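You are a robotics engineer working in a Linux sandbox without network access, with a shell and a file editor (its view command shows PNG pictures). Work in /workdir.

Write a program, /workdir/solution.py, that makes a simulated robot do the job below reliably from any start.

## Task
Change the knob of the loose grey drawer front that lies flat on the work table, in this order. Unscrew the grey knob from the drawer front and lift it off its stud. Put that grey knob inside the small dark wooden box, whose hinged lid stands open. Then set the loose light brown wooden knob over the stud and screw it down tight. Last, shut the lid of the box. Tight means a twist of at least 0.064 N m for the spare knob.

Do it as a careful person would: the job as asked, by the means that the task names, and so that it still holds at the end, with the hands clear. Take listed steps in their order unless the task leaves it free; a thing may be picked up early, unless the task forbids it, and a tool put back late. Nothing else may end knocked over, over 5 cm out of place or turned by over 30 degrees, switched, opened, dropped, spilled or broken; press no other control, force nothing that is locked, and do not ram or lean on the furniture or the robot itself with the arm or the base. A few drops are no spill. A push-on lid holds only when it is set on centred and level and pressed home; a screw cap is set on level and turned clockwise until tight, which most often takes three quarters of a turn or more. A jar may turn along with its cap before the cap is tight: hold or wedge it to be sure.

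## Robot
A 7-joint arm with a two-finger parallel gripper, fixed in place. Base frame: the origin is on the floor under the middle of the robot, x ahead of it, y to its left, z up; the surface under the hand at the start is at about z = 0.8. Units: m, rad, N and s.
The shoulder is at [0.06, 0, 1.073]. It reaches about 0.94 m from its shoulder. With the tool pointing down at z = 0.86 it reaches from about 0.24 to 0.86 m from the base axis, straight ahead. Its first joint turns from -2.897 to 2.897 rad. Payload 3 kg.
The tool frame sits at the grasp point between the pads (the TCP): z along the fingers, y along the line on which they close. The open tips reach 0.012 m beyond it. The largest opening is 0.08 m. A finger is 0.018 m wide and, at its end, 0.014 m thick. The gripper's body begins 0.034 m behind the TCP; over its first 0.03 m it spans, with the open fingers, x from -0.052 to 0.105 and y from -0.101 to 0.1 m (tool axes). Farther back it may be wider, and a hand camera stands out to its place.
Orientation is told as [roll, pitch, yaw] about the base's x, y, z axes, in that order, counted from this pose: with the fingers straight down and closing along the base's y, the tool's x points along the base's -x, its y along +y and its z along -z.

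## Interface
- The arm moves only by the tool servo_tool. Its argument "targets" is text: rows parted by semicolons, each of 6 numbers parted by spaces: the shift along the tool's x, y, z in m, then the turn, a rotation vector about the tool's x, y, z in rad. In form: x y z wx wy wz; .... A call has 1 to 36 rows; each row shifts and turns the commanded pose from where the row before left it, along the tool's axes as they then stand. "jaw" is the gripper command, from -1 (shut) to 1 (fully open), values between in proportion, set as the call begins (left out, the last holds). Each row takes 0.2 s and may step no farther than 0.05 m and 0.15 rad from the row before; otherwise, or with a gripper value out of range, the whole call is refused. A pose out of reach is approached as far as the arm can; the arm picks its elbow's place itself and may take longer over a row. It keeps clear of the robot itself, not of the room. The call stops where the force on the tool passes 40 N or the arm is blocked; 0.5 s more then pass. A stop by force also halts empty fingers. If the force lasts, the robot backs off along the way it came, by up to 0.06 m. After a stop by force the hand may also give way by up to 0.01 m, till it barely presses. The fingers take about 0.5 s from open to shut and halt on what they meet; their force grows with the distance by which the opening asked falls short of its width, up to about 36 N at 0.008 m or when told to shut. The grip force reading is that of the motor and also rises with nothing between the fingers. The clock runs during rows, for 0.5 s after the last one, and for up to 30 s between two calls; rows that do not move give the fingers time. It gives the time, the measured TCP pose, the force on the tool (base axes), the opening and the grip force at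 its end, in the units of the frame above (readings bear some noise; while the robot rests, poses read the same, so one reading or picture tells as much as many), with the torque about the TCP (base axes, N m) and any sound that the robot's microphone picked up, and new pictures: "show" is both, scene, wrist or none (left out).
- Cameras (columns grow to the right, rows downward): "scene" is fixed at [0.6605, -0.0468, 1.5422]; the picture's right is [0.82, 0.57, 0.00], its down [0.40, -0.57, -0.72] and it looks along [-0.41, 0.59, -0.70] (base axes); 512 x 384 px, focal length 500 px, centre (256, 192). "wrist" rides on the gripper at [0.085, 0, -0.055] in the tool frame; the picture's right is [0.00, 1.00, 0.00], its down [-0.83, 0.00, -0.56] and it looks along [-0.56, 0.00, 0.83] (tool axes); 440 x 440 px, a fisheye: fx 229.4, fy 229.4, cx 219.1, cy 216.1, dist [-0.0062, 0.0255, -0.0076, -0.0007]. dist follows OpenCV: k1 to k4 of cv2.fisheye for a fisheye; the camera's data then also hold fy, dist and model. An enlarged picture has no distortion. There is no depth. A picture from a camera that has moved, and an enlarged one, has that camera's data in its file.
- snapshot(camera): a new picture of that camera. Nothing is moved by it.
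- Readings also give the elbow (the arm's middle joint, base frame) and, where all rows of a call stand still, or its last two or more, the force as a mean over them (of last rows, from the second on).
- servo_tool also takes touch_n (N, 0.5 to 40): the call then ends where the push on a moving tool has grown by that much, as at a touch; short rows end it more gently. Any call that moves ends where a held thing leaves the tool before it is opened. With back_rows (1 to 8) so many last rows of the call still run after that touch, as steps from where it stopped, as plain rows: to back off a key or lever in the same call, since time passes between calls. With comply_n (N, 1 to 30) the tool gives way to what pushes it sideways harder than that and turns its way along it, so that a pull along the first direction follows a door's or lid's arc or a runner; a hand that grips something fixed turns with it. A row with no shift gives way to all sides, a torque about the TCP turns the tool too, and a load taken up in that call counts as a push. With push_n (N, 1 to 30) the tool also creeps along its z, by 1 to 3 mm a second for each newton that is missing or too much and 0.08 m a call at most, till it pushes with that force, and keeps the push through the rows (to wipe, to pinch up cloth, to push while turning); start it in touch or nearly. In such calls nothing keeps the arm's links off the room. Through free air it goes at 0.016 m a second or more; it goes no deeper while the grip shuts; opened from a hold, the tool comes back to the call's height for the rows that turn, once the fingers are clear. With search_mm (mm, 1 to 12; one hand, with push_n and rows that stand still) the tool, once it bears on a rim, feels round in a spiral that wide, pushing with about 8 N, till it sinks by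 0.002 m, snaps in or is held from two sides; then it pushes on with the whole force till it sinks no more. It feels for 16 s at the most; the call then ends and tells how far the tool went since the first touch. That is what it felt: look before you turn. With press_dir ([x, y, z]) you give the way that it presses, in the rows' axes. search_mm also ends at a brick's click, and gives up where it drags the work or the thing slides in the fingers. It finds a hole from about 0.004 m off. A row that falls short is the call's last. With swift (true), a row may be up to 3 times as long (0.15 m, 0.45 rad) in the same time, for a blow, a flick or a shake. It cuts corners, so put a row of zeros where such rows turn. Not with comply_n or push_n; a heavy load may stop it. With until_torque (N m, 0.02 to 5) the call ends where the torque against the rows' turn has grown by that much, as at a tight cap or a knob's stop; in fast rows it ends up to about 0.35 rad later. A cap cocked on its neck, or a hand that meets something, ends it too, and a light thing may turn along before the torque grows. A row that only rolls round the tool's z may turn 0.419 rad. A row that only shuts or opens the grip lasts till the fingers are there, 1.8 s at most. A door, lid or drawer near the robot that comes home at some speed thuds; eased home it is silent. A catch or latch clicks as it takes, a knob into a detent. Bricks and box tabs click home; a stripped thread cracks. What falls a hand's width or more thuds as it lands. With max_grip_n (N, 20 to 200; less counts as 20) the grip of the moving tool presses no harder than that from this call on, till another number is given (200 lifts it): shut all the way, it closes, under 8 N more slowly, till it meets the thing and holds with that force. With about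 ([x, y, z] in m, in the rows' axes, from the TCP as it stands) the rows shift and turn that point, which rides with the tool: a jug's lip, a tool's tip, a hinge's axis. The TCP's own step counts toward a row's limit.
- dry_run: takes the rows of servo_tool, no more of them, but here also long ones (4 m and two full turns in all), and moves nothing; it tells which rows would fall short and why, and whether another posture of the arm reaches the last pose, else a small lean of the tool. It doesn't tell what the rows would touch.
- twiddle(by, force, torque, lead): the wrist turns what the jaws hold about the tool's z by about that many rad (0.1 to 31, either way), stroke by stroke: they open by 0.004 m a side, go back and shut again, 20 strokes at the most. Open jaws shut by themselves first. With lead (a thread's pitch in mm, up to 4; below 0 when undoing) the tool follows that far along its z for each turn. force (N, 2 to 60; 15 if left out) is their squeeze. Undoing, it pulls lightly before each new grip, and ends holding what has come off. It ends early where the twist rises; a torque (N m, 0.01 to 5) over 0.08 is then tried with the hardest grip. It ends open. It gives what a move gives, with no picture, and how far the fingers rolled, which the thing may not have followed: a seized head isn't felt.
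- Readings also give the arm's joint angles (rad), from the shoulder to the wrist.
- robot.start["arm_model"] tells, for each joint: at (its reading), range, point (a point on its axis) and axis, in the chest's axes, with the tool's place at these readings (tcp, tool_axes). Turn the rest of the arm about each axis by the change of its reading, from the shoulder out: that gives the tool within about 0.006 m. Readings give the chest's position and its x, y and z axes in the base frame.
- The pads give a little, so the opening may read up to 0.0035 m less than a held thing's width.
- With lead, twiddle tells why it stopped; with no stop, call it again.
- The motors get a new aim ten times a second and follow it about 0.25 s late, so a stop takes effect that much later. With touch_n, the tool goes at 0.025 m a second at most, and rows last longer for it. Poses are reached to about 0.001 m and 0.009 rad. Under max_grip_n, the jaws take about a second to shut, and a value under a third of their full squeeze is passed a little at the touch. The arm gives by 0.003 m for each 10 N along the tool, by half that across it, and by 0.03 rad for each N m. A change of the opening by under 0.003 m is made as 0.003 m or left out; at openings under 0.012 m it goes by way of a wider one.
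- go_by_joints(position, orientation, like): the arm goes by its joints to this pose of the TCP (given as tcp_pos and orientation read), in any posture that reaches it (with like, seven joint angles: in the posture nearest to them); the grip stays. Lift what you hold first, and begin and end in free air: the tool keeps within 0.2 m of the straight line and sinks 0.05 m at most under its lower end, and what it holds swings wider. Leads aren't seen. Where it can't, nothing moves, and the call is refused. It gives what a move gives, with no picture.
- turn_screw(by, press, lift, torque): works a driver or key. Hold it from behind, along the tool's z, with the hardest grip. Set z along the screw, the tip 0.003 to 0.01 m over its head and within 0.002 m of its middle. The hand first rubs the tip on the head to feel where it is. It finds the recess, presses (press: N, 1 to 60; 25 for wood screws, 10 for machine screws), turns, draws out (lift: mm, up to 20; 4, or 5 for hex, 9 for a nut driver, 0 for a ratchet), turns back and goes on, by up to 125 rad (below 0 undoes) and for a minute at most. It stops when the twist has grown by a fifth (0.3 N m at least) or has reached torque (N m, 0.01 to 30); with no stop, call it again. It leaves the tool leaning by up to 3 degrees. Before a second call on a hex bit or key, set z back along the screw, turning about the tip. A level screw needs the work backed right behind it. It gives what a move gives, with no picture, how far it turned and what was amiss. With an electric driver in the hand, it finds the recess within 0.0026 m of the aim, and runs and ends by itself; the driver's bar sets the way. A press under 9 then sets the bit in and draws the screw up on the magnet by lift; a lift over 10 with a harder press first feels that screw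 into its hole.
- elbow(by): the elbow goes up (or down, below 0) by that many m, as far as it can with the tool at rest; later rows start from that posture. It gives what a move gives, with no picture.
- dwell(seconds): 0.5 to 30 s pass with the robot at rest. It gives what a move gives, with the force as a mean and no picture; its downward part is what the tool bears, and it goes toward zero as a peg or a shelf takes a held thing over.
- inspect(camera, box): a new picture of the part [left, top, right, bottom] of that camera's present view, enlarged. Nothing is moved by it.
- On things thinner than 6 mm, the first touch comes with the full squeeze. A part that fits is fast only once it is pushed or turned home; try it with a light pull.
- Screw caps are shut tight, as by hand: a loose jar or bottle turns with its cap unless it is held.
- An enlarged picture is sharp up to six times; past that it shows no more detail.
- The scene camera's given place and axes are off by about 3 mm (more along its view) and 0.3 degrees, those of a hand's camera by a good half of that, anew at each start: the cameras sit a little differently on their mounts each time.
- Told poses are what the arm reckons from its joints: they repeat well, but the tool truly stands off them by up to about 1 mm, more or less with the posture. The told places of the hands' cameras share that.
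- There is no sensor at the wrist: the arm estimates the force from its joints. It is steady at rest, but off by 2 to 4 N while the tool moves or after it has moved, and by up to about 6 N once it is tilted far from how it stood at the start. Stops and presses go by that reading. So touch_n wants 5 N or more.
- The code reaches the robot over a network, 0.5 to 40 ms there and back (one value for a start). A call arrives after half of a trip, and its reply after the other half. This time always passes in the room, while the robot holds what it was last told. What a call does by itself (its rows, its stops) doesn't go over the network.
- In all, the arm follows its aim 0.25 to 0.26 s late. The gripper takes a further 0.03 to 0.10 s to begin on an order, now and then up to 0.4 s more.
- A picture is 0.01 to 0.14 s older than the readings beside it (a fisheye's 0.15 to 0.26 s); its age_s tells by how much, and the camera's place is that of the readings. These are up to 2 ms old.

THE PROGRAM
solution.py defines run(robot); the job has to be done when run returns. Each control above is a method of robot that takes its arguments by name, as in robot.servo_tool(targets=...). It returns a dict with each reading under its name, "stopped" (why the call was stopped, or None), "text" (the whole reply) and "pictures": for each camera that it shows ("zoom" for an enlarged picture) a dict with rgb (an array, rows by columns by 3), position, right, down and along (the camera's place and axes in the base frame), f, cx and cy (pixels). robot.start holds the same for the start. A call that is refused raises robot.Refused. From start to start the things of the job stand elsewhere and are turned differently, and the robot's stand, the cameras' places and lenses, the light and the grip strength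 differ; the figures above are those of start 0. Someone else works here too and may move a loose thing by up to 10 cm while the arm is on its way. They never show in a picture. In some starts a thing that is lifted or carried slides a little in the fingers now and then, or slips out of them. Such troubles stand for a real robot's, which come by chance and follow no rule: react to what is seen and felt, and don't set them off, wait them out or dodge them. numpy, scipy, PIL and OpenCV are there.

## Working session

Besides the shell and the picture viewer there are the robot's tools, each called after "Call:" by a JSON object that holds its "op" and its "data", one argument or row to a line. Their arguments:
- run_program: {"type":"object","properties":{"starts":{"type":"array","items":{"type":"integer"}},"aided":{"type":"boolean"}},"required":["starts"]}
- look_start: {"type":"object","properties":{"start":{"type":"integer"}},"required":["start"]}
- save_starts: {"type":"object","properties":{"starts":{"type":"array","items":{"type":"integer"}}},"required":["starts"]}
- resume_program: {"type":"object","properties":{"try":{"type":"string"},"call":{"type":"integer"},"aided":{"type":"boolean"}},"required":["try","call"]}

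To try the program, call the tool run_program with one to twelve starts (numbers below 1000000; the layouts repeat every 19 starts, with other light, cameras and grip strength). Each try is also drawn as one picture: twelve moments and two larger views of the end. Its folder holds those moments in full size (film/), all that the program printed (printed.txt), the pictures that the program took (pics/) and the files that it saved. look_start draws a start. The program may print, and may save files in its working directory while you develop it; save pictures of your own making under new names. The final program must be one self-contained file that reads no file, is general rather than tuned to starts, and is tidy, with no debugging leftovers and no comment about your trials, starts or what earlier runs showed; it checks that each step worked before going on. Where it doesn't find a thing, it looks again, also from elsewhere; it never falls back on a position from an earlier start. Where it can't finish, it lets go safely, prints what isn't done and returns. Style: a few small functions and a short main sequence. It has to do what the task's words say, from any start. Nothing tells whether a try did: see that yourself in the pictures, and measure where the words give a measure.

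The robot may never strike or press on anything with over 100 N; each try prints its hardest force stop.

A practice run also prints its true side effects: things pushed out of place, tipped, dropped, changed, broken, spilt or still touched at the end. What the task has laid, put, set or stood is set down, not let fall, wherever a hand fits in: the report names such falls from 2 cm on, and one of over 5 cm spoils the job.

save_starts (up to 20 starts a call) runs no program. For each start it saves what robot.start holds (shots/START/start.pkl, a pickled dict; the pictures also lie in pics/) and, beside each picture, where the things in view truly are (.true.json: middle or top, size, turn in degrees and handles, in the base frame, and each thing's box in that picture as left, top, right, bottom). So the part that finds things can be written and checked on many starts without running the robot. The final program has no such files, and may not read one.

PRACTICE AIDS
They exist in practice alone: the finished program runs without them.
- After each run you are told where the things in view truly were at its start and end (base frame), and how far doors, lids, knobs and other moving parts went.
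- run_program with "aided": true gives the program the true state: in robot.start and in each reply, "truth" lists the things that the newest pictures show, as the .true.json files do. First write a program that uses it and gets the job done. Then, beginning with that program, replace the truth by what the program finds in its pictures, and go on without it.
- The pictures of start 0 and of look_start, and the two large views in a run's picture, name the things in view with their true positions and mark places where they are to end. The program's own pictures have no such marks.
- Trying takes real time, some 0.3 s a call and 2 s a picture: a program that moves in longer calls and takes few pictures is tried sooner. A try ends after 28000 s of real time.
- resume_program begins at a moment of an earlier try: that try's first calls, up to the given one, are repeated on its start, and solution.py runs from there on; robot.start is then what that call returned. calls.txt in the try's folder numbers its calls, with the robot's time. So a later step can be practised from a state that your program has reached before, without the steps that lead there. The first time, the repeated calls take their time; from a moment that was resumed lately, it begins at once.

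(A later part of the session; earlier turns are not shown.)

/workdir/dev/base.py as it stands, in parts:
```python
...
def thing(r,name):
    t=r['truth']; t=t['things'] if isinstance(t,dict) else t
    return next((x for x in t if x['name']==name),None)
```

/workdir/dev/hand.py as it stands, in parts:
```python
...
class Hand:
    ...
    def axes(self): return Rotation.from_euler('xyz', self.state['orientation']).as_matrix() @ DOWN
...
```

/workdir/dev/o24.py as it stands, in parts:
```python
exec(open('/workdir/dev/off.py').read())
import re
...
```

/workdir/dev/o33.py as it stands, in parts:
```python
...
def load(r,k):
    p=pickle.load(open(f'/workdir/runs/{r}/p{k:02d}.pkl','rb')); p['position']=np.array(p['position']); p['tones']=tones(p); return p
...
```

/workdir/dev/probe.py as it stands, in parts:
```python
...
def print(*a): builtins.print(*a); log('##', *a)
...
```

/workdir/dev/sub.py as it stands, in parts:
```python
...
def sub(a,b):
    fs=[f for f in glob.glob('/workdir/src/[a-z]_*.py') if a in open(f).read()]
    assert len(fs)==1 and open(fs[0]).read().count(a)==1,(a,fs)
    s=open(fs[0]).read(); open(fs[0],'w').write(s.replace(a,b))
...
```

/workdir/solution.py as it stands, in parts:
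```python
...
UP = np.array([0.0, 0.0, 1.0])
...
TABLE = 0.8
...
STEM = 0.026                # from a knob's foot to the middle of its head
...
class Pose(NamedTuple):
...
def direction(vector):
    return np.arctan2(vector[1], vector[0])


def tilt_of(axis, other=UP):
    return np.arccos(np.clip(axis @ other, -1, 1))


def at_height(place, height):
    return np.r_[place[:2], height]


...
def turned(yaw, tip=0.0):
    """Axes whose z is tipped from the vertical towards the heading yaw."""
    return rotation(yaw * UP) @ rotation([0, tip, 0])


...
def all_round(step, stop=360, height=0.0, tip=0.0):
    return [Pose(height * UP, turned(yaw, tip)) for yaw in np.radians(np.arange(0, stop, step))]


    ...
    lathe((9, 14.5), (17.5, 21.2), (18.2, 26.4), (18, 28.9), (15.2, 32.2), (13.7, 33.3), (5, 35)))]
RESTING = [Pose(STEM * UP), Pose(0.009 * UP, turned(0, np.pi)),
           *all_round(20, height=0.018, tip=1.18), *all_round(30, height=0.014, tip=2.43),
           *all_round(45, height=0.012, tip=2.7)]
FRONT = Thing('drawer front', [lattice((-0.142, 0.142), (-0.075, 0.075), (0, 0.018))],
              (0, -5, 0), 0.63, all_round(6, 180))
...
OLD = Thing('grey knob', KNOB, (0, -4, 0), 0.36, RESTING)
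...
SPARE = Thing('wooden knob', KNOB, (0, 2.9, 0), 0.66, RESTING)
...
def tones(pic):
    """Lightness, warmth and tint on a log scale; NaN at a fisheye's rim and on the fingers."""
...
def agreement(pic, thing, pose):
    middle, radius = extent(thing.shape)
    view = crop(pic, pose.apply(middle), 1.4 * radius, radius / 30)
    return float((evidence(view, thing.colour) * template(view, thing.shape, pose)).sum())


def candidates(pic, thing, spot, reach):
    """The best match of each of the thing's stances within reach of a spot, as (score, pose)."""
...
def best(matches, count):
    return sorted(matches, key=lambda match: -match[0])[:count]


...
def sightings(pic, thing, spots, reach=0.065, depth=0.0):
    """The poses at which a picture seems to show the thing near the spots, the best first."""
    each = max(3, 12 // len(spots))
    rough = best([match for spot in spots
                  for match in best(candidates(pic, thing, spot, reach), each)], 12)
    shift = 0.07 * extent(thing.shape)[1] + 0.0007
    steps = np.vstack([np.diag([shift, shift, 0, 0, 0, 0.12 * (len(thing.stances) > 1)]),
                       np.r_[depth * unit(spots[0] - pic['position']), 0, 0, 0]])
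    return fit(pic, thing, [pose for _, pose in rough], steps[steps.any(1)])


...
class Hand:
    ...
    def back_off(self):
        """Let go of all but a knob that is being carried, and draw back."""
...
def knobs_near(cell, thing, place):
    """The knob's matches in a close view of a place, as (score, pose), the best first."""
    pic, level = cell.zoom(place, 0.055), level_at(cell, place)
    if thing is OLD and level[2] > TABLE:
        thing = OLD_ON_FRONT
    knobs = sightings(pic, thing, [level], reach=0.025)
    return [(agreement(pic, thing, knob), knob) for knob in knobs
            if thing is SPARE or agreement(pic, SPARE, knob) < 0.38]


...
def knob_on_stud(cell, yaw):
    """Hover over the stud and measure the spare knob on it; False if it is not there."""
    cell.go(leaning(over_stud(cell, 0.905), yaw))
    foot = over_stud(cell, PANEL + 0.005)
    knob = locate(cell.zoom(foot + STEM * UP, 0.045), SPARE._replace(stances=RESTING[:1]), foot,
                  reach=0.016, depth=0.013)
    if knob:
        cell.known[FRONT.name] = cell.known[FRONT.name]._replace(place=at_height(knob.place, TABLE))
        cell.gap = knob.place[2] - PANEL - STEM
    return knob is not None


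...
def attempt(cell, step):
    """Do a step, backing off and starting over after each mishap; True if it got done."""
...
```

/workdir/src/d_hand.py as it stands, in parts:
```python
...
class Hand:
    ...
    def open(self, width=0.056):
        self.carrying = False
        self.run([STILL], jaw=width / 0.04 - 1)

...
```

```bash
cd /workdir; cat dev/probe.py dev/state.py dev/resume.py dev/torture.py; cat dev/build.sh
```

```text
# ---- practice only
import builtins, pickle, time, re, traceback
np.set_printoptions(precision=2, suppress=True, linewidth=200)
LOG = open('log.txt', 'w')
def log(*a): builtins.print(*a, file=LOG, flush=True)
def print(*a): builtins.print(*a); log('##', *a)
TR = {}
class Proxy:
    def __init__(s, r):
        s.r, s.start, s.Refused, s.n, s.k, s.last = r, r.start, r.Refused, 0, 0, r.start; s.note(r.start)
    def note(s, r):
        for t in r.get('truth', []):
            o = TR.get(t['name'])
            if 'chip' in t['name']: continue
            if o and 'knob' not in t['name'] and norm(np.subtract(o['centre'], t['centre'])) > .006 or o and norm(np.subtract(o['centre'], t['centre'])) > .02:
                log('   MOVED', t['name'], o['centre'], o.get('yaw'), '->', t['centre'], t.get('yaw'), t.get('tilt'), t.get('now'))
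            TR[t['name']] = t
    def servo_tool(s, **k):
        s.n += 1; r = s.last = s.r.servo_tool(**k); n = k.pop('targets').count(';') + 1
        log(f"{s.n:3d} t{r['t']:.0f} n{n}", k or '', r['tcp_pos'], r['orientation'], 'F', r.get('mean force') or r['contact_force'], 'M' if r.get('mean force') else '', 'T', r['torque'][2], 'w', r['gripper_width'], 'q7', r['joint angles'][6], re.findall('heard.*', r['text']) or '', r['stopped'] or '')
        return r
    def go_by_joints(s, **k):
        s.n += 1; r = s.last = s.r.go_by_joints(**k); log('   JOINTS', r['text']); return r
    def keep(s, r, cam):
        s.n += 1; s.note(r); s.k += 1; p = list(r['pictures'].values())[0]
        pickle.dump(dict(p, truth=dict(TR), tcp=s.last['tcp_pos'], ori=s.last['orientation'], bias=CELL.bias.copy(), known={k: tuple(v) for k, v in CELL.known.items()}), open(f'p{s.k:02d}.pkl', 'wb'))
        log(f'{s.n:3d} pic p{s.k:02d} {cam}'); return r
    def snapshot(s, **k): return s.keep(s.r.snapshot(**k), k['camera'])
    def inspect(s, **k): return s.keep(s.r.inspect(**k), 'zoom')
NAMES = {'drawer front': 'spare drawer front', 'box': 'keepsake box', 'grey knob': 'wooden knob', 'wooden knob': 'spare knob', 'stud': 'spare drawer front', 'tab': ''}
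def fit(pic, thing, poses, steps, _f=fit):
    seen = []
    global agreement
    a0 = agreement
    def agreement(p, t, q): v = a0(p, t, q); seen.append((v, q)); return v
    try: out = _f(pic, thing, poses, steps)
    finally: agreement = a0
    seen = best(seen, 99); e = ''
    if seen:
        v, q = seen[0]; other = max([0] + [a for a, p in seen if norm(p.place - q.place) > .03 or thing.name == 'box' and p.axes[:, 0] @ q.axes[:, 0] < .95])
        e = f'{v:.2f}/{other:.2f}'
        t = TR.get(NAMES[thing.name])
        if t:
            c = np.array(t['centre']); m = q.apply(.0175 * UP) if thing is HELD else q.apply(-.0085 * UP) if thing.shape is KNOB else np.r_[q.place[:2], c[2]]
            e += ' err %.1f %.1f %.1f' % tuple((m - c) * 1000)
        if 'knob' in thing.name: e += f" tilt {np.degrees(tilt_of(q.axes[:, 2])):.0f}/{t and t.get('tilt')}"
    name = {'grey knob': 'inbox' if thing is OLD_IN_BOX else 'old', 'wooden knob': 'held' if thing is HELD else 'spare', 'drawer front': 'front'}.get(thing.name, thing.name)
    log('   see', name, 'OK' if out else 'NONE', e)
    return out
def twist(hand, a, _f=twist):
    v = _f(hand, a); log(f'   twist {v:.2f}'); return v
def safest(s, options, _f=Cell.safest):
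    t0 = time.process_time(); way = _f(s, options); r = [s.risk(x) for x in way]
    log('   plan', len(way), f'risk {max(r):.2f} top {max(x[2] for x in way):.3f}', 'to', way[-1], f'{time.process_time() - t0:.1f}s'); return way
Cell.safest = safest
def attempt(cell, step, _f=attempt):
    global CELL
    CELL = cell; log('=====', step.__name__, 'bias', cell.bias * 1000); return _f(cell, step)
def run(robot, _f=run):
    try: _f(Proxy(robot))
    except Exception: log(traceback.format_exc()); raise
def came_along(*a, _f=came_along):
    v = _f(*a); log(f'   came {v:.2f}'); return v
ATTEMPTS = 10
def is_tight(cell, _f=is_tight):
    v = _f(cell)
    if v:
        cell.look(); f, k = TR['spare drawer front'], TR['spare knob']; log('   yaws', f['yaw'], k['yaw'], k['centre'][2], round(cell.gap, 4))
    return v


import glob, json
from PIL import Image
def load_pic(f):
    p = json.load(open(f[:-4] + '.json')); p['rgb'] = np.array(Image.open(f).convert('RGB'))
    p['position'] = np.array(p['position']); p['tones'] = tones(p); return p
def tool_of(p):
    M = np.array([[0, 1, 0], [-.83, 0, -.56], [-.56, 0, .83]]); M /= norm(M, axis=1)[:, None]
    axes = camera_axes(p).T @ M
    return Pose(p['position'] - axes @ np.array([.085, 0, -.055]), axes)
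def rebuild(cell, run, upto=10 ** 6):
    fs = sorted(glob.glob(f'/workdir/runs/{run}/pics/*.png')); scene = load_pic(fs[2])
    pics = [p for p in map(load_pic, [f for f in fs[3:14] if 'wrist' in f]) if p['position'][2] > 1.22 and int(p['position'][2] < 1.4)][-8:]
    for i, p in enumerate(pics):
        t = tool_of(p).place; p['station'] = leaning(t, direction(t - SHOULDER) + np.pi, -.4 * (i > 3))
    c = np.array([.4, .4, 0]); cell.survey = pics
    for th in FRONT, BOX: cell.known[th.name] = [q for p in (scene, load_pic(fs[1])) for q in sightings(p, th, ground(c, .9))][0]
    front, box = cell.known[FRONT.name].place, cell.known[BOX.name].place
    cell.clutter = clutter([scene, *pics], (front + box) / 2)
    cell.front_yaw = direction(cell.find(FRONT, [(pics[1], ground(front, 0.21))]).axes[:, 0]); cell.find(BOX, [(pics[2], ground(box, 0.21))])
    cell.find(SPARE, [(pic, ground(front, 0.45)) for pic in pics[1:]])


def run(robot):
    global CELL
    start = dict(robot.start, pictures={'wrist': robot.snapshot(camera='wrist')['pictures']['wrist']})
    px = Proxy(robot); px.start = start
    cell = CELL = Cell(px); rebuild(cell, RUN)
    try: exec(SCRIPT, globals(), dict(cell=cell, hand=cell.hand, robot=robot))
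    except Exception: log(traceback.format_exc()); raise
def set_aside(cell, _f=set_aside):
    log('   held tilt', np.degrees(tilt_of(cell.hand.pose.then(cell.held).axes[:, 2]))); _f(cell)
    cell.look(); t = TR.get('spare knob'); log('   aside ->', t and (t['centre'], t.get('tilt')))
def hopen(hand, *a, _f=Hand.open):
    if hand.holding and CELL.held is not None: log('   release tilt', round(np.degrees(tilt_of(hand.pose.then(CELL.held).axes[:, 2]))))
    _f(hand, *a)
Hand.open = hopen
# ---- forced drops, practice only
DROPS = {'stow': 5, 'screw_on': 2}
def follow(s, way, _f=Hand.follow, **options):
    rng = np.random.default_rng(int(s.state['t'] * 100))
    if s.holding and not options and norm((way[-1] - way[0])[:2]) > .12 and DROPS.get(STEP) and (STEP == 'stow' or tilt_of(CELL.held.axes[:, 2], -UP) < .35):
        DROPS[STEP] -= 1
        run = np.r_[0, norm(np.diff(np.array(way)[:, :2], axis=0), axis=1).cumsum()]
        k = max(1, int(np.searchsorted(run, run[-1] * rng.uniform(.02, .25 if STEP == 'stow' and DROPS[STEP] > 2 else .7))))
        _f(s, way[:k])
        s.run([np.r_[0, 0, 0, rng.uniform(-.06, .06, 2), 0]] * 3)
        s.run([np.r_[(way[k] - way[k - 1])[:3] @ s.pose.axes * .8, 0, 0, 0]], jaw=.3)
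        s.run([STILL], jaw=-1)
        raise Mishap(f'forced slip at {s.pose.place * 1000}')
    return _f(s, way, **options)
Hand.follow = follow
def attempt(cell, step, _f=attempt):
    global STEP
    STEP = step.__name__; return _f(cell, step)
#!/bin/bash
cd /workdir; cat src/[a-z]_*.py > solution.py
for f in "$@"; do cat dev/$f.py >> solution.py; done
python3 -c "import ast;ast.parse(open('solution.py').read())"; wc -l solution.py
```

```bash
cd /workdir; cat runs/041_start510/printed.txt | head -40; wc -l runs/041_start510/calls.txt runs/041_start501/calls.txt; sed -n '150,215p' runs/041_start510/calls.txt | cut -c1-140; sed -n '575,620p' runs/041_start501/calls.txt | cut -c1-140
```

```text
stow: stopped in row 29: the held thing left the tool; the commanded pose is now the measured one
stow: the hand met something
stow: the hand met something
stow: the grey knob is not to be seen
stow: the hand met something
stow: the hand met something
stow: the hand met something
stow: the fingers missed their hold
stow: the grey knob is not to be seen
stow: the hand met something
stow: the hand met something
stow: the hand met something
Not done: stow, calibrate, screw_on, shut_lid
  556 runs/041_start510/calls.txt
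  611 runs/041_start501/calls.txt
 1167 total
150 289.4 s servo_tool
151 292.2 s servo_tool
152 293.5 s servo_tool
153 296.2 s servo_tool
154 297.4 s servo_tool
155 298.9 s servo_tool
156 300.1 s servo_tool
157 302.8 s servo_tool
158 303.9 s servo_tool
159 303.9 s snapshot
160 305.1 s servo_tool
161 305.1 s snapshot
162 306.3 s servo_tool
163 307.3 s servo_tool
164 310.0 s servo_tool
165 311.1 s servo_tool
166 312.7 s servo_tool
167 313.8 s servo_tool
168 316.5 s servo_tool
169 317.7 s servo_tool
170 317.7 s snapshot
171 318.9 s servo_tool
172 318.9 s snapshot
173 320.1 s servo_tool
174 321.0 s servo_tool
175 323.7 s servo_tool
176 324.9 s servo_tool
177 326.4 s servo_tool
178 327.5 s servo_tool
179 330.3 s servo_tool
180 331.4 s servo_tool
181 331.4 s snapshot
182 332.6 s servo_tool
183 332.6 s snapshot
184 333.8 s servo_tool
185 334.8 s servo_tool
186 337.6 s servo_tool
187 338.7 s servo_tool
188 340.2 s servo_tool
189 341.4 s servo_tool
190 344.2 s servo_tool
191 345.4 s servo_tool
192 345.4 s snapshot
193 346.5 s servo_tool
194 346.6 s snapshot
195 347.8 s servo_tool
196 347.8 s snapshot
197 354.3 s servo_tool
198 355.4 s servo_tool
199 356.4 s servo_tool
200 357.3 s servo_tool
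201 360.7 s servo_tool
202 361.9 s servo_tool
203 361.9 s snapshot
204 363.6 s inspect
205 367.7 s servo_tool
206 368.8 s servo_tool
207 368.9 s snapshot
208 370.7 s inspect
209 376.2 s servo_tool
210 377.4 s servo_tool
211 377.4 s inspect
212 379.2 s servo_tool
213 381.0 s servo_tool
214 382.1 s servo_tool
215 382.8 s servo_tool
575 984.9 s servo_tool
576 986.2 s servo_tool
577 987.3 s servo_tool
578 988.8 s servo_tool
579 989.9 s servo_tool
580 995.9 s servo_tool
581 996.8 s servo_tool
582 997.9 s servo_tool
583 999.2 s servo_tool
584 1001.1 s servo_tool
585 1002.0 s servo_tool
586 1002.8 s servo_tool
587 1003.9 s servo_tool
588 1005.2 s servo_tool
589 1006.5 s servo_tool
590 1007.4 s servo_tool
591 1009.2 s servo_tool
592 1010.3 s servo_tool
593 1010.4 s inspect
594 1014.8 s servo_tool
595 1015.9 s servo_tool
596 1016.0 s snapshot
597 1017.6 s servo_tool
598 1018.7 s servo_tool
599 1018.7 s snapshot
600 1020.2 s inspect
601 1022.1 s servo_tool
602 1023.2 s servo_tool
603 1026.1 s servo_tool
604 1028.0 s servo_tool
605 1033.5 s servo_tool
606 1041.0 s servo_tool
607 1041.9 s servo_tool
608 1044.6 s servo_tool
609 1046.9 s servo_tool
610 1048.0 s servo_tool
611 1048.0 s snapshot
```

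```bash
cd /workdir; dev/build.sh probe state resume; cat >> solution.py <<'EOF'
RUN='041_start510'
SCRIPT='''
hand.back_off()
attempt(cell, stow)
'''
EOF
```

```text
1286 solution.py
```

Call:
{"op": "resume_program", "data": {
  "try": "041_start510",
  "call": 200,
  "aided": true
}}

```text
start 510: the program ran to its end; ended at 526 s after 66 calls; force stops 0; side effects: none; picture: runs/045_start510/film.png
truly, at the start (base frame, m): spare drawer front middle [0.287, 0.619, 0.82], turned 135.0 degrees; wooden knob middle [0.287, 0.619, 0.845], turned 135.0 degrees; keepsake box middle [0.503, 0.363, 0.837], turned -120.0 degrees; keepsake box lid middle [0.56, 0.329, 0.925], turned to 100.0 degrees (shut 0.0, open 100.0)
truly, at the end (base frame, m): spare drawer front middle [0.286, 0.617, 0.82], turned 135.0 degrees; wooden knob middle [0.515, 0.354, 0.825], turned 139.0 degrees; keepsake box middle [0.503, 0.363, 0.837], turned -120.0 degrees; keepsake box lid middle [0.56, 0.329, 0.925], turned to 100.0 degrees (shut 0.0, open 100.0); sanding block middle [0.728, 0.389, 0.815], turned 140.0 degrees; pine offcut middle [0.697, 0.201, 0.809], turned 135.0 degrees; sander switch middle [0.836, 0.272, 0.879], slid to 0.0 (shut 0.0, open 0.014); palm sander middle [0.882, 0.309, 0.865], turned -45.0 degrees; paint brush middle [0.697, 0.597, 0.808], turned 133.0 degrees; spare knob middle [0.474, 0.658, 0.817], turned 45.0 degrees; linen spray bottle trigger middle [0.53, 0.742, 0.98], turned to -0.0 degrees (shut 0.0, open 20.0); lid middle [0.842, 0.629, 0.899], turned -45.0 degrees; stirring stick middle [0.909, 0.47, 0.802], turned 138.0 degrees
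truly, parts that move: keepsake box lid turns from 0 (shut) to 100 (open) degrees: 100 at the start, 100 to 100 on the way, 100 at the end; linen spray bottle trigger turns from 0 (shut) to 20 (open) degrees: -0 at the start, -0 to -0 on the way, -0 at the end; desk fan vanes turns from 0 (shut) to 180 (open) degrees: 0 at the start, 0 to 0 on the way, 0 at the end; surface cleaner bottle trigger turns from 0 (shut) to 20 (open) degrees: -0 at the start, -0 to -0 on the way, -0 at the end; desk fan speed dial turns from 0 (shut) to 120 (open) degrees: 0 at the start, 0 to 0 on the way, 0 at the end; sander switch slides from 0 (shut) to 14 (open) mm: 0 at the start, 0 to 0 on the way, 0 at the end
stow: the fingers missed their hold
```

```bash
cd /workdir; cut -c1-200 runs/045_start510/log.txt; ls runs/045_start510/pics | tail -20
```

```text
   see front OK 0.65/0.40 err 6.5 8.3 0.0
   see front OK 0.80/0.44 err 0.4 -1.6 0.0
   see box OK 0.78/0.63 err 4.0 2.7 0.0
   see box NONE 0.49/0.46 err -464.4 -106.4 0.0
   see front OK 0.75/0.43 err -0.4 2.0 0.0
   see box OK 0.78/0.52 err -1.9 -2.9 0.0
   see spare OK 0.85/0.50 err 0.9 0.4 0.5 tilt 0/0
  1 t388 n3  [0.4171, 0.4497, 0.9228] [0.003, 0.002, 0.906] F [-0.41, 2.63, -1.02] M T -0.15 w 0.0558 q7 -0.115  
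  2 t389 n1 {'jaw': 0.3999999999999999} [0.4171, 0.4497, 0.9228] [0.003, 0.002, 0.906] F [-0.42, 2.64, -1.01] M T -0.16 w 0.0558 q7 -0.115  
  3 t390 n2  [0.4171, 0.4497, 0.9228] [0.003, 0.002, 0.906] F [-0.42, 2.65, -1.03] M T -0.16 w 0.0558 q7 -0.115  
===== stow bias [0. 0. 0.]
   plan 13 risk 0.00 top 1.050 to [ 0.56  0.33  1.05 -0.51  0.    0.  ] 0.0s
  4 t394 n14  [0.5624, 0.3259, 1.0498] [0.001, 0.004, -0.506] F [0.2, 1.9, -1.2]  T 0.01 w 0.0558 q7 0.984  
  5 t395 n3  [0.5618, 0.3263, 1.0498] [0.004, -0.005, -0.513] F [-0.6, 2.6, -3.7]  T 0.07 w 0.0558 q7 1.0  
  6 pic p01 wrist
   see box OK 0.91/0.43 err -0.5 -3.6 0.0
  7 pic p02 zoom
   see inbox NONE 0.27/0.00 err 72.6 -92.7 10.7 tilt 155/0
   plan 25 risk 0.00 top 0.854 to [ 0.29  0.62  0.85  4.17 -0.    0.  ] 0.1s
   plan 15 risk 0.00 top 1.050 to [ 0.29  0.62  1.04 -0.03  0.    0.  ] 0.0s
  8 t401 n16  [0.2848, 0.6189, 1.0398] [-0.005, 0.0, -0.028] F [-0.3, -0.6, -1.3]  T -0.15 w 0.0558 q7 1.157  
  9 t402 n3  [0.286, 0.6181, 1.04] [-0.003, 0.0, -0.028] F [-0.5, -0.4, -2.0]  T -0.11 w 0.0558 q7 1.155  
 10 pic p03 wrist
   see front OK 0.84/0.45 err 0.0 -2.4 0.0
 11 pic p04 zoom
   see old NONE 0.20/0.16 err -238.5 258.0 30.2 tilt 155/0
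   plan 36 risk 0.00 top 1.252 to [0.34 0.55 1.25 4.25 0.   0.  ] 0.1s
 12 t414 n36  [0.3355, 0.5562, 1.2442] [-0.005, 0.003, -2.156] F [-0.3, 0.7, -1.8]  T -0.01 w 0.0558 q7 -3.014  
 13 t415 n2  [0.3362, 0.5537, 1.2518] [0.0, -0.002, -2.037] F [0.2, 0.8, -1.8]  T -0.09 w 0.0558 q7 -3.131  
 14 t416 n3  [0.3363, 0.5538, 1.2517] [0.0, -0.002, -2.03] F [1.1, 0.2, -1.5]  T -0.04 w 0.0558 q7 -3.14  
 15 pic p05 wrist
 16 pic p06 zoom
   see old OK 0.64/0.00 err -2.2 -5.4 2.7 tilt 155/0
 17 pic p07 zoom
   see old NONE 0.13/0.00 err -107.7 188.7 30.2 tilt 155/0
 18 pic p08 zoom
   see old NONE 0.17/0.13 err 248.0 -152.6 -2.2 tilt 68/0
   plan 2 risk 0.17 top 0.879 to [ 0.41  0.45  0.88 -0.63 -0.   -0.  ] 0.4s
   plan 43 risk 0.00 top 1.252 to [ 0.41  0.45  0.88 -0.63 -0.   -0.  ] 0.1s
 19 t426 n36  [0.3983, 0.4681, 0.949] [-0.005, -0.003, 0.094] F [0.1, 1.0, -2.5]  T -0.02 w 0.0558 q7 0.778  
 20 t429 n9  [0.4086, 0.4534, 0.8785] [0.0, 0.004, -0.632] F [-1.0, -1.2, -0.1]  T -0.1 w 0.0558 q7 1.384  
 21 t430 n3  [0.4081, 0.4523, 0.8786] [0.0, 0.004, -0.63] F [0.4, 0.2, -0.1]  T -0.2 w 0.0558 q7 1.384  
 22 pic p09 zoom
   see old OK 0.68/0.00 err 6.4 -6.7 3.4 tilt 139/0
   plan 2 risk 0.38 top 0.877 to [ 0.41  0.46  0.88 -0.25 -0.05 -0.19] 0.9s
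   plan 9 risk 0.00 top 0.895 to [ 0.41  0.46  0.88 -0.25 -0.05 -0.19] 0.0s
 23 t434 n10  [0.4083, 0.4577, 0.8778] [0.0, -0.206, -0.253] F [-0.8, 1.6, -1.3]  T -0.21 w 0.0558 q7 1.285  
 24 t435 n3  [0.4079, 0.4567, 0.8764] [0.003, -0.197, -0.253] F [-1.1, 1.1, -2.1]  T -0.25 w 0.0558 q7 1.272  
 25 pic p10 zoom
   see old OK 0.50/0.00 err 8.0 -2.9 3.4 tilt 139/0
   plan 2 risk 0.71 top 0.871 to [ 0.41  0.48  0.87  1.85 -0.48 -0.14] 0.9s
   plan 27 risk 0.00 top 0.895 to [ 0.41  0.48  0.87  1.85 -0.48 -0.14] 0.1s
 26 t443 n28  [0.414, 0.485, 0.8717] [-0.003, 0.504, 1.848] F [-1.0, 0.9, -0.2]  T -0.03 w 0.0558 q7 -0.658  
 27 t444 n3  [0.4133, 0.4853, 0.8706] [0.004, 0.497, 1.862] F [-1.3, 0.9, -1.1]  T -0.03 w 0.0558 q7 -0.67  
 28 t445 n3  [0.4158, 0.4746, 0.8539] [0.004, 0.497, 1.852] F [-2.0, -0.1, -1.4]  T 0.0 w 0.0558 q7 -0.66  
 29 t448 n12 {'touch_n': 7} [0.422, 0.4572, 0.8181] [-0.003, 0.504, 1.848] F [0.0, 1.8, -0.9]  T -0.11 w 0.0558 q7 -0.644  
 30 t449 n1 {'jaw': -1, 'max_grip_n': 30} [0.4219, 0.4574, 0.8176] [-0.003, 0.503, 1.848] F [-1.02, 1.15, -0.73] M T -0.08 w 0.0 q7 -0.642  
## stow: the fingers missed their hold
 31 t450 n3  [0.4219, 0.4574, 0.8177] [-0.003, 0.503, 1.848] F [-1.61, 0.57, -0.91] M T -0.09 w 0.0 q7 -0.642  
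 32 t452 n1 {'jaw': 0.3999999999999999} [0.4219, 0.4574, 0.8176] [-0.003, 0.503, 1.848] F [-1.65, 0.62, -0.95] M T -0.09 w 0.0561 q7 -0.642  
 33 t454 n7  [0.4084, 0.5013, 0.8996] [-0.003, 0.503, 1.85] F [-1.9, -0.9, -3.0]  T 0.01 w 0.0561 q7 -0.656  
   plan 21 risk 0.00 top 1.050 to [ 0.56  0.32  1.05 -0.52  0.    0.  ] 0.0s
 34 t459 n22  [0.5636, 0.3256, 1.051] [0.0, -0.004, -0.518] F [-2.6, 1.9, -3.2]  T -0.44 w 0.0561 q7 1.023  
 35 t460 n3  [0.5633, 0.3243, 1.05] [0.0, -0.004, -0.517] F [1.5, 1.3, -1.8]  T -0.34 w 0.0561 q7 1.021  
   MOVED wooden knob [0.408, 0.461, 0.817] 88.0 -> [0.416, 0.486, 0.815] 128.0 68 None
 36 pic p11 wrist
   see box OK 0.93/0.40 err -0.5 -3.7 0.0
 37 pic p12 zoom
   see inbox NONE 0.28/0.00 err 61.4 -115.6 10.5 tilt 180/68
   plan 25 risk 0.00 top 0.854 to [ 0.29  0.61  0.85  4.07 -0.    0.  ] 0.0s
   plan 13 risk 0.00 top 1.050 to [ 0.29  0.61  1.04 -0.13  0.    0.  ] 0.0s
 38 t465 n14  [0.2848, 0.6139, 1.0422] [-0.002, 0.005, -0.131] F [1.2, -0.1, -1.8]  T 0.0 w 0.0561 q7 1.293  
 39 t467 n3  [0.2866, 0.6148, 1.04] [-0.002, 0.007, -0.133] F [-1.1, 1.3, -1.6]  T 0.05 w 0.0561 q7 1.29  
 40 pic p13 wrist
   see front OK 0.83/0.46 err 0.0 -2.0 0.0
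 41 pic p14 zoom
   see old OK 0.27/0.20 err -24.6 15.3 32.9 tilt 139/68
   plan 2 risk 0.14 top 0.903 to [0.41 0.5  0.9  3.13 0.   0.3 ] 0.1s
   plan 34 risk 0.00 top 1.040 to [0.41 0.5  0.9  3.13 0.   0.3 ] 0.1s
 42 t478 n35  [0.4149, 0.5026, 0.9028] [-0.007, -0.291, 3.138] F [-1.3, 0.8, -2.1]  T -0.21 w 0.0561 q7 -2.321  
 43 t479 n3  [0.415, 0.5019, 0.9028] [0.004, -0.306, 3.127] F [0.4, 0.7, -1.4]  T -0.12 w 0.0561 q7 -2.316  
 44 pic p15 zoom
   see old OK 0.64/0.00 err -2.6 -1.8 -0.2 tilt 68/68
   plan 2 risk 0.00 top 0.878 to [ 0.4   0.5   0.88 -0.7  -0.13 -0.15] 0.3s
   plan 34 risk 0.00 top 0.903 to [ 0.4   0.5   0.88 -0.7  -0.13 -0.15] 0.1s
 45 t488 n35  [0.4038, 0.4997, 0.878] [0.002, -0.199, -0.703] F [-1.7, 1.2, -1.3]  T -0.17 w 0.0561 q7 1.646  
 46 t489 n3  [0.4037, 0.4997, 0.8781] [0.002, -0.199, -0.703] F [-1.6, 1.2, -1.3]  T -0.17 w 0.0561 q7 1.646  
 47 pic p16 zoom
   see old OK 0.57/0.00 err 2.2 -3.0 -0.2 tilt 68/68
   plan 2 risk 0.28 top 0.876 to [ 0.42  0.51  0.88  1.59 -0.3  -0.01] 0.0s
   plan 25 risk 0.00 top 0.895 to [ 0.42  0.51  0.88  1.59 -0.3  -0.01] 0.1s
 48 t495 n26  [0.4173, 0.5082, 0.876] [-0.001, 0.302, 1.594] F [-1.8, -1.1, -2.1]  T -0.1 w 0.0561 q7 -0.536  
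 49 t496 n3  [0.4173, 0.5082, 0.8762] [-0.002, 0.3, 1.593] F [-1.9, -1.0, -2.1]  T -0.09 w 0.0561 q7 -0.536  
 50 t498 n3  [0.4174, 0.5034, 0.8573] [-0.002, 0.302, 1.585] F [-0.1, 0.4, -1.6]  T -0.17 w 0.0561 q7 -0.539  
 51 t501 n13 {'touch_n': 7} [0.4177, 0.4906, 0.8184] [0.003, 0.298, 1.593] F [-1.1, 0.1, -0.3]  T -0.09 w 0.0561 q7 -0.546  
 52 t502 n1 {'jaw': -1, 'max_grip_n': 30} [0.4177, 0.4906, 0.8185] [0.003, 0.298, 1.593] F [-1.08, 0.35, -0.01] M T -0.09 w 0.035 q7 -0.546  
 53 t504 n7  [0.4175, 0.505, 0.8666] [0.003, 0.298, 1.593] F [-0.4, -0.8, -1.6]  T -0.17 w 0.035 q7 -0.545  
   MOVED wooden knob [0.416, 0.486, 0.815] 128.0 -> [0.418, 0.5, 0.863] 125.0 68 None
 54 pic p17 scene
   see box NONE 0.55/0.41 err -19.9 -16.2 0.0
   plan 22 risk 0.00 top 0.935 to [ 0.48  0.37  0.94 -0.52  0.    0.  ] 0.1s
 55 t510 n23  [0.4754, 0.3746, 0.9354] [-0.002, -0.003, -0.513] F [-0.4, 2.7, -3.8]  T -0.03 w 0.035 q7 1.141  
 56 t511 n3  [0.4762, 0.3742, 0.9351] [-0.002, -0.003, -0.522] F [0.3, 2.0, -2.6]  T -0.04 w 0.035 q7 1.147  
   MOVED wooden knob [0.418, 0.5, 0.863] 125.0 -> [0.473, 0.376, 0.931] -7.0 51 None
 57 pic p18 wrist
   see box OK 0.65/0.00 err 0.2 -1.1 0.0
 58 t512 n3  [0.4919, 0.3685, 0.935] [0.003, -0.003, -0.515] F [-1.8, 1.1, -3.2]  T -0.11 w 0.035 q7 1.091  
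 59 t518 n25 {'touch_n': 7} [0.4923, 0.3688, 0.8435] [0.002, 0.007, -0.515] F [-0.9, 1.0, -0.5]  T -0.08 w 0.035 q7 0.99  
   release tilt 51
 60 t519 n1 {'jaw': 0.25} [0.4923, 0.3688, 0.8435] [0.002, 0.007, -0.515] F [-0.93, 0.94, -0.4] M T -0.07 w 0.05 q7 0.99  
 61 t522 n13  [0.4919, 0.3689, 1.0497] [-0.002, 0.0, -0.515] F [-1.5, 1.6, -3.0]  T -0.21 w 0.05 q7 1.187  
   plan 4 risk 0.00 top 1.050 to [ 0.56  0.32  1.05 -0.52  0.    0.  ] 0.0s
 62 t523 n5  [0.5627, 0.3246, 1.0501] [-0.002, 0.0, -0.515] F [-0.8, 1.0, -2.4]  T -0.23 w 0.05 q7 0.998  
 63 t524 n3  [0.5638, 0.3253, 1.0499] [-0.002, 0.0, -0.515] F [-1.6, 1.4, -1.3]  T -0.2 w 0.05 q7 0.997  
   MOVED wooden knob [0.473, 0.376, 0.931] -7.0 -> [0.515, 0.354, 0.825] 139.0 180 None
 64 pic p19 wrist
   see box OK 0.92/0.43 err -0.6 -3.8 0.0
 65 pic p20 zoom
   see inbox OK 0.79/0.00 err -0.0 -2.1 0.5 tilt 180/180
273_wrist.json
273_wrist.png
274_zoom.json
274_zoom.png
278_wrist.json
278_wrist.png
279_zoom.json
279_zoom.png
282_zoom.json
282_zoom.png
285_zoom.json
285_zoom.png
293_scene.json
293_scene.png
296_wrist.json
296_wrist.png
303_wrist.json
303_wrist.png
304_zoom.json
304_zoom.png
```

```bash
cd /workdir; cat dev/mp.py; ls runs/045_start510/*.pkl | head -30; python3 - <<'EOF'
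import pickle, numpy as np, cv2
ims=[]
for k in (6,9,10,15,16):
    p=pickle.load(open(f'runs/045_start510/p{k:02d}.pkl','rb'))
    ims.append(cv2.resize(p['rgb'],(380,380)))
cv2.imwrite('/tmp/a.png',np.hstack(ims)[...,::-1])
EOF
```

```text
import sys,glob
from PIL import Image, ImageDraw
run=sys.argv[1]; ids=sys.argv[2:]; S=320; C=5
fs=[glob.glob(f'/workdir/runs/{run}/pics/{int(i):03d}_*.png')[0] for i in ids]
W=Image.new('RGB',(S*C,S*((len(fs)+C-1)//C)))
for i,f in enumerate(fs):
    im=Image.open(f).convert('RGB').resize((S,S),Image.LANCZOS).point(lambda v:int(255*(v/255)**.7)); ImageDraw.Draw(im).text((3,3),f.split('/')[-1],fill=(255,255,0)); W.paste(im,(S*(i%C),S*(i//C)))
W.save('/tmp/a.png')
runs/045_start510/p01.pkl
runs/045_start510/p02.pkl
runs/045_start510/p03.pkl
runs/045_start510/p04.pkl
runs/045_start510/p05.pkl
runs/045_start510/p06.pkl
runs/045_start510/p07.pkl
runs/045_start510/p08.pkl
runs/045_start510/p09.pkl
runs/045_start510/p10.pkl
runs/045_start510/p11.pkl
runs/045_start510/p12.pkl
runs/045_start510/p13.pkl
runs/045_start510/p14.pkl
runs/045_start510/p15.pkl
runs/045_start510/p16.pkl
runs/045_start510/p17.pkl
runs/045_start510/p18.pkl
runs/045_start510/p19.pkl
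runs/045_start510/p20.pkl
```

View /tmp/a.png

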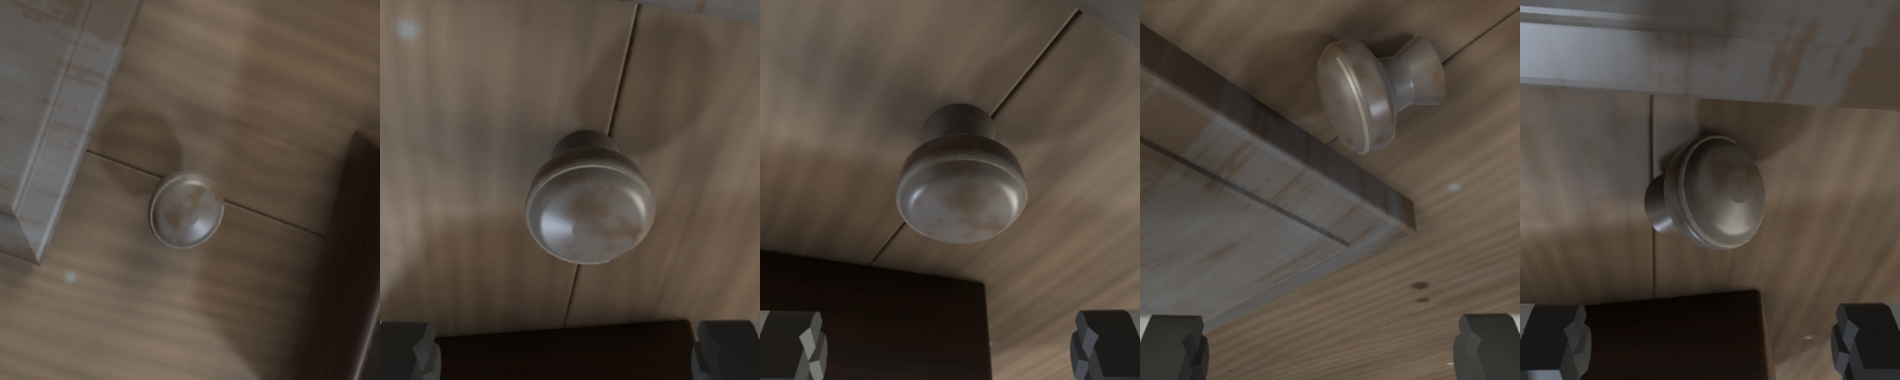

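```bash
cd /workdir; dev/build.sh; cat > /tmp/t1.py <<'EOF'
import sys, pickle; sys.path.insert(0,'/workdir')
from solution import *
np.set_printoptions(precision=4, suppress=True)
for k in (6,9,10,15,16):
    p=pickle.load(open(f'/workdir/runs/045_start510/p{k:02d}.pkl','rb'))
    p['position']=np.array(p['position']); p['tones']=tones(p)
    t=p['truth']['wooden knob']; print(k,t['centre'],t.get('tilt'))
    lvl=at_height(t['centre'],TABLE)
    for q in sightings(p,OLD,[lvl],reach=.025):
        print('   ',f'{agreement(p,OLD,q):.2f}',q.place,round(np.degrees(tilt_of(q.axes[:,2]))), round(np.degrees(direction(q.axes[:,2]))))
    print('  upright', [(round(agreement(p,OLD,q),2),q.place) for q in sightings(p,OLD._replace(stances=RESTING[:1],least=0),[lvl],reach=.025)])
EOF
python3 /tmp/t1.py
```

```text
1177 solution.py
6 [0.408, 0.461, 0.817] 0
    0.64 [0.4084 0.4531 0.812 ] 155 -44
    0.64 [0.4084 0.4531 0.812 ] 155 -90
    0.62 [0.4082 0.4531 0.812 ] 155 -126
    0.59 [0.4074 0.4588 0.826 ] 0 0
    0.56 [0.4082 0.4539 0.814 ] 139 -67
    0.56 [0.4082 0.4539 0.814 ] 139 -84
    0.55 [0.4086 0.4542 0.814 ] 139 -116
    0.55 [0.4085 0.4515 0.809 ] 180 0
    0.53 [0.4088 0.4535 0.812 ] 155 -2
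    0.52 [0.4091 0.4544 0.814 ] 139 -39
    0.49 [0.4076 0.4534 0.812 ] 155 -180
    0.49 [0.4087 0.4542 0.814 ] 139 4
  upright [(0.59, array([0.4074, 0.4588, 0.826 ]))]
9 [0.408, 0.461, 0.817] 0
    0.67 [0.4195 0.4531 0.814 ] 139 -7
    0.66 [0.4161 0.4523 0.814 ] 139 -68
    0.63 [0.411  0.4578 0.826 ] 0 0
    0.56 [0.4196 0.4561 0.812 ] 155 -2
    0.55 [0.4167 0.4565 0.818 ] 68 148
    0.54 [0.4148 0.454  0.818 ] 68 156
    0.52 [0.4121 0.4544 0.818 ] 68 176
    0.51 [0.4141 0.4594 0.818 ] 68 127
    0.50 [0.4166 0.453  0.812 ] 155 -49
    0.48 [0.4159 0.4523 0.814 ] 139 -37
    0.37 [0.4246 0.4509 0.809 ] 180 3
    0.36 [0.4189 0.4502 0.812 ] 155 -170
  upright [(0.63, array([0.411 , 0.4578, 0.826 ]))]
10 [0.408, 0.461, 0.817] 0
    0.59 [0.4113 0.458  0.826 ] 0 0
    0.51 [0.4214 0.4555 0.814 ] 139 -30
    0.49 [0.4214 0.4574 0.814 ] 139 6
    0.46 [0.4162 0.459  0.818 ] 68 138
    0.45 [0.4157 0.4568 0.818 ] 68 -168
    0.43 [0.42   0.4488 0.818 ] 68 -136
    0.43 [0.4177 0.4553 0.818 ] 68 174
    0.42 [0.4184 0.4552 0.818 ] 68 163
  upright [(0.59, array([0.4112, 0.458 , 0.826 ]))]
15 [0.416, 0.486, 0.815] 68
    0.64 [0.4127 0.4921 0.818 ] 68 96
    0.56 [0.4131 0.4919 0.818 ] 68 91
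    0.41 [0.4145 0.4846 0.818 ] 68 -7
    0.40 [0.4105 0.4824 0.818 ] 68 -126
    0.39 [0.4096 0.4909 0.818 ] 68 118
    0.38 [0.409  0.4846 0.812 ] 155 -172
    0.37 [0.4121 0.4807 0.812 ] 155 -131
  upright [(0.34, array([0.4241, 0.4853, 0.826 ]))]
16 [0.416, 0.486, 0.815] 68
    0.56 [0.418 0.491 0.818] 68 91
    0.56 [0.418  0.4909 0.818 ] 68 91
    0.40 [0.4164 0.4901 0.818 ] 68 110
    0.39 [0.4172 0.4912 0.818 ] 68 150
    0.39 [0.4222 0.487  0.814 ] 139 -35
    0.38 [0.4181 0.4864 0.814 ] 139 -10
    0.37 [0.4171 0.4908 0.818 ] 68 -178
    0.37 [0.4173 0.4903 0.818 ] 68 -167
    0.37 [0.4167 0.4896 0.812 ] 155 -52
    0.36 [0.4173 0.491  0.818 ] 68 139
  upright [(0.35, array([0.4108, 0.4903, 0.826 ]))]
```

```bash
cd /workdir; cat > /tmp/t1.py <<'EOF'
import sys, pickle; sys.path.insert(0,'/workdir')
from solution import *
np.set_printoptions(precision=4, suppress=True)
for k,lvl in ((10,np.array([0.4195,0.4531,.8])),):
    p=pickle.load(open(f'/workdir/runs/045_start510/p{k:02d}.pkl','rb'))
    p['position']=np.array(p['position']); p['tones']=tones(p)
    t=p['truth']['wooden knob']; print(k,t['centre'],t.get('tilt'))
    for s,q in best(candidates(p,OLD,lvl,.025),20):
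        print('  r ',f'{s:.2f}',q.place,round(np.degrees(tilt_of(q.axes[:,2]))), round(np.degrees(direction(q.axes[:,2]))))
    for q in sightings(p,OLD,[lvl],reach=.025):
        print('   ',f'{agreement(p,OLD,q):.2f}',q.place,round(np.degrees(tilt_of(q.axes[:,2]))), round(np.degrees(direction(q.axes[:,2]))))
    print('  upright', [(round(agreement(p,OLD,q),2),q.place) for q in sightings(p,OLD._replace(stances=RESTING[:1],least=0),[lvl],reach=.025)])
EOF
python3 /tmp/t1.py
```

```text
10 [0.408, 0.461, 0.817] 0
  r  0.51 [0.4222 0.4553 0.814 ] 139 -30
  r  0.51 [0.4194 0.4615 0.818 ] 68 120
  r  0.50 [0.4181 0.4519 0.818 ] 68 -140
  r  0.49 [0.4227 0.4572 0.814 ] 139 0
  r  0.49 [0.4166 0.4553 0.818 ] 68 -160
  r  0.49 [0.4184 0.4579 0.818 ] 68 180
  r  0.49 [0.4174 0.4582 0.818 ] 68 160
  r  0.48 [0.4231 0.4586 0.814 ] 139 30
  r  0.48 [0.4219 0.454  0.814 ] 139 -60
  r  0.47 [0.4176 0.4589 0.818 ] 68 140
  r  0.47 [0.4246 0.4639 0.818 ] 68 100
  r  0.45 [0.4227 0.4479 0.818 ] 68 -120
  r  0.44 [0.4135 0.4582 0.826 ] 0 0
  r  0.43 [0.4308 0.4539 0.812 ] 155 0
  r  0.43 [0.4292 0.4464 0.818 ] 68 -100
  r  0.41 [0.4279 0.4637 0.818 ] 68 80
  r  0.41 [0.4352 0.4611 0.818 ] 68 60
  r  0.41 [0.4309 0.454  0.812 ] 155 -45
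  r  0.41 [0.4221 0.4553 0.818 ] 68 -20
  r  0.40 [0.4324 0.4537 0.809 ] 180 0
    0.51 [0.421  0.4552 0.814 ] 139 -31
    0.49 [0.4214 0.4574 0.814 ] 139 6
    0.46 [0.4238 0.4594 0.814 ] 139 25
    0.46 [0.4211 0.4632 0.818 ] 68 118
    0.45 [0.4225 0.453  0.814 ] 139 -57
    0.45 [0.4156 0.4567 0.818 ] 68 -168
    0.45 [0.416  0.4591 0.818 ] 68 138
    0.45 [0.4183 0.4514 0.818 ] 68 -151
    0.44 [0.4234 0.4643 0.818 ] 68 106
    0.43 [0.4251 0.4453 0.818 ] 68 -110
    0.40 [0.4199 0.4594 0.818 ] 68 -177
    0.36 [0.4161 0.4595 0.818 ] 68 153
  upright [(0.59, array([0.4114, 0.4579, 0.826 ]))]
```

```bash
cd /workdir; cat dev/sub.py; python3 - <<'EOF'
import sys; sys.path.insert(0,'/workdir/dev'); from sub import *
sub('''RESTING = [Pose(STEM * UP), Pose(0.009 * UP, turned(0, np.pi)),
           *all_round(20, height=0.018, tip=1.18), *all_round(30, height=0.014, tip=2.43),
           *all_round(45, height=0.012, tip=2.7)]
''','''STANDING = [Pose(STEM * UP)]
TOPPLED = [all_round(20, height=0.018, tip=1.18), all_round(30, height=0.014, tip=2.43),
           all_round(45, height=0.012, tip=2.7), [Pose(0.009 * UP, turned(0, np.pi))]]
RESTING = sum(TOPPLED, STANDING)
''')
sub('''    each = max(3, 12 // len(spots))
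    rough = best([match for spot in spots
                  for match in best(candidates(pic, thing, spot, reach), each)], 12)
''','''    rough = best([match for spot in spots
                  for match in best(candidates(pic, thing, spot, reach), 3)], 12)
''')
sub('''    knobs = sightings(pic, thing, [level], reach=0.025)
    return [(agreement(pic, thing, knob), knob) for knob in knobs
            if thing is SPARE or agreement(pic, SPARE, knob) < 0.38]
''','''    knobs = [knob for stances in (STANDING, *TOPPLED)
             for knob in sightings(pic, thing._replace(stances=stances), [level], reach=0.025)
             if thing is SPARE or agreement(pic, SPARE, knob) < 0.38]
    return best([(agreement(pic, thing, knob), knob) for knob in knobs], len(knobs))
''')
sub("SPARE._replace(stances=RESTING[:1]), foot,","SPARE._replace(stances=STANDING), foot,")
EOF
dev/build.sh probe state resume; cat >> solution.py <<'EOF'
RUN='041_start510'
SCRIPT='''
hand.back_off()
attempt(cell, stow)
'''
EOF
```

```text
import glob
def sub(a,b):
    fs=[f for f in glob.glob('/workdir/src/[a-z]_*.py') if a in open(f).read()]
    assert len(fs)==1 and open(fs[0]).read().count(a)==1,(a,fs)
    s=open(fs[0]).read(); open(fs[0],'w').write(s.replace(a,b))
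def redef(name,text):
    """replace a def (top level or method) by text"""
    import re
    hits=[(f,m) for f in glob.glob('/workdir/src/[a-z]_*.py') for m in re.finditer(r'^( *)def '+name+r'\(.*?\n(?=\n+\1?[^ \n]|\n*\Z)',open(f).read(),re.S|re.M)]
    assert len(hits)==1,(name,len(hits)); f,m=hits[0]; s=open(f).read()
    open(f,'w').write(s[:m.start()]+text.lstrip('\n')+s[m.end():])
1287 solution.py
```

Call:
{"op": "resume_program", "data": {
  "try": "041_start510",
  "call": 200,
  "aided": true
}}

```text
start 510: the program ran to its end; ended at 507 s after 59 calls; force stops 0; side effects: none; picture: runs/046_start510/film.png
truly, at the start (base frame, m): spare drawer front middle [0.287, 0.619, 0.82], turned 135.0 degrees; wooden knob middle [0.287, 0.619, 0.845], turned 135.0 degrees; keepsake box middle [0.503, 0.363, 0.837], turned -120.0 degrees; keepsake box lid middle [0.56, 0.329, 0.925], turned to 100.0 degrees (shut 0.0, open 100.0)
truly, at the end (base frame, m): spare drawer front middle [0.286, 0.617, 0.82], turned 135.0 degrees; wooden knob middle [0.489, 0.369, 0.825], turned 87.0 degrees; keepsake box middle [0.503, 0.363, 0.837], turned -120.0 degrees; keepsake box lid middle [0.56, 0.329, 0.925], turned to 100.0 degrees (shut 0.0, open 100.0); sanding block middle [0.728, 0.389, 0.815], turned 140.0 degrees; pine offcut middle [0.697, 0.201, 0.809], turned 135.0 degrees; sander switch middle [0.836, 0.272, 0.879], slid to 0.0 (shut 0.0, open 0.014); palm sander middle [0.882, 0.309, 0.865], turned -45.0 degrees; paint brush middle [0.697, 0.597, 0.808], turned 133.0 degrees; spare knob middle [0.474, 0.658, 0.817], turned 45.0 degrees; linen spray bottle trigger middle [0.53, 0.742, 0.98], turned to -0.0 degrees (shut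 0.0, open 20.0); lid middle [0.842, 0.629, 0.899], turned -45.0 degrees; stirring stick middle [0.909, 0.47, 0.802], turned 138.0 degrees
truly, parts that move: keepsake box lid turns from 0 (shut) to 100 (open) degrees: 100 at the start, 100 to 100 on the way, 100 at the end; linen spray bottle trigger turns from 0 (shut) to 20 (open) degrees: -0 at the start, -0 to -0 on the way, -0 at the end; surface cleaner bottle trigger turns from 0 (shut) to 20 (open) degrees: -0 at the start, -0 to -0 on the way, -0 at the end; sander switch slides from 0 (shut) to 14 (open) mm: 0 at the start, 0 to 0 on the way, 0 at the end; desk fan vanes turns from 0 (shut) to 180 (open) degrees: 0 at the start, 0 to 0 on the way, 0 at the end; desk fan speed dial turns from 0 (shut) to 120 (open) degrees: 0 at the start, 0 to 0 on the way, 0 at the end
```

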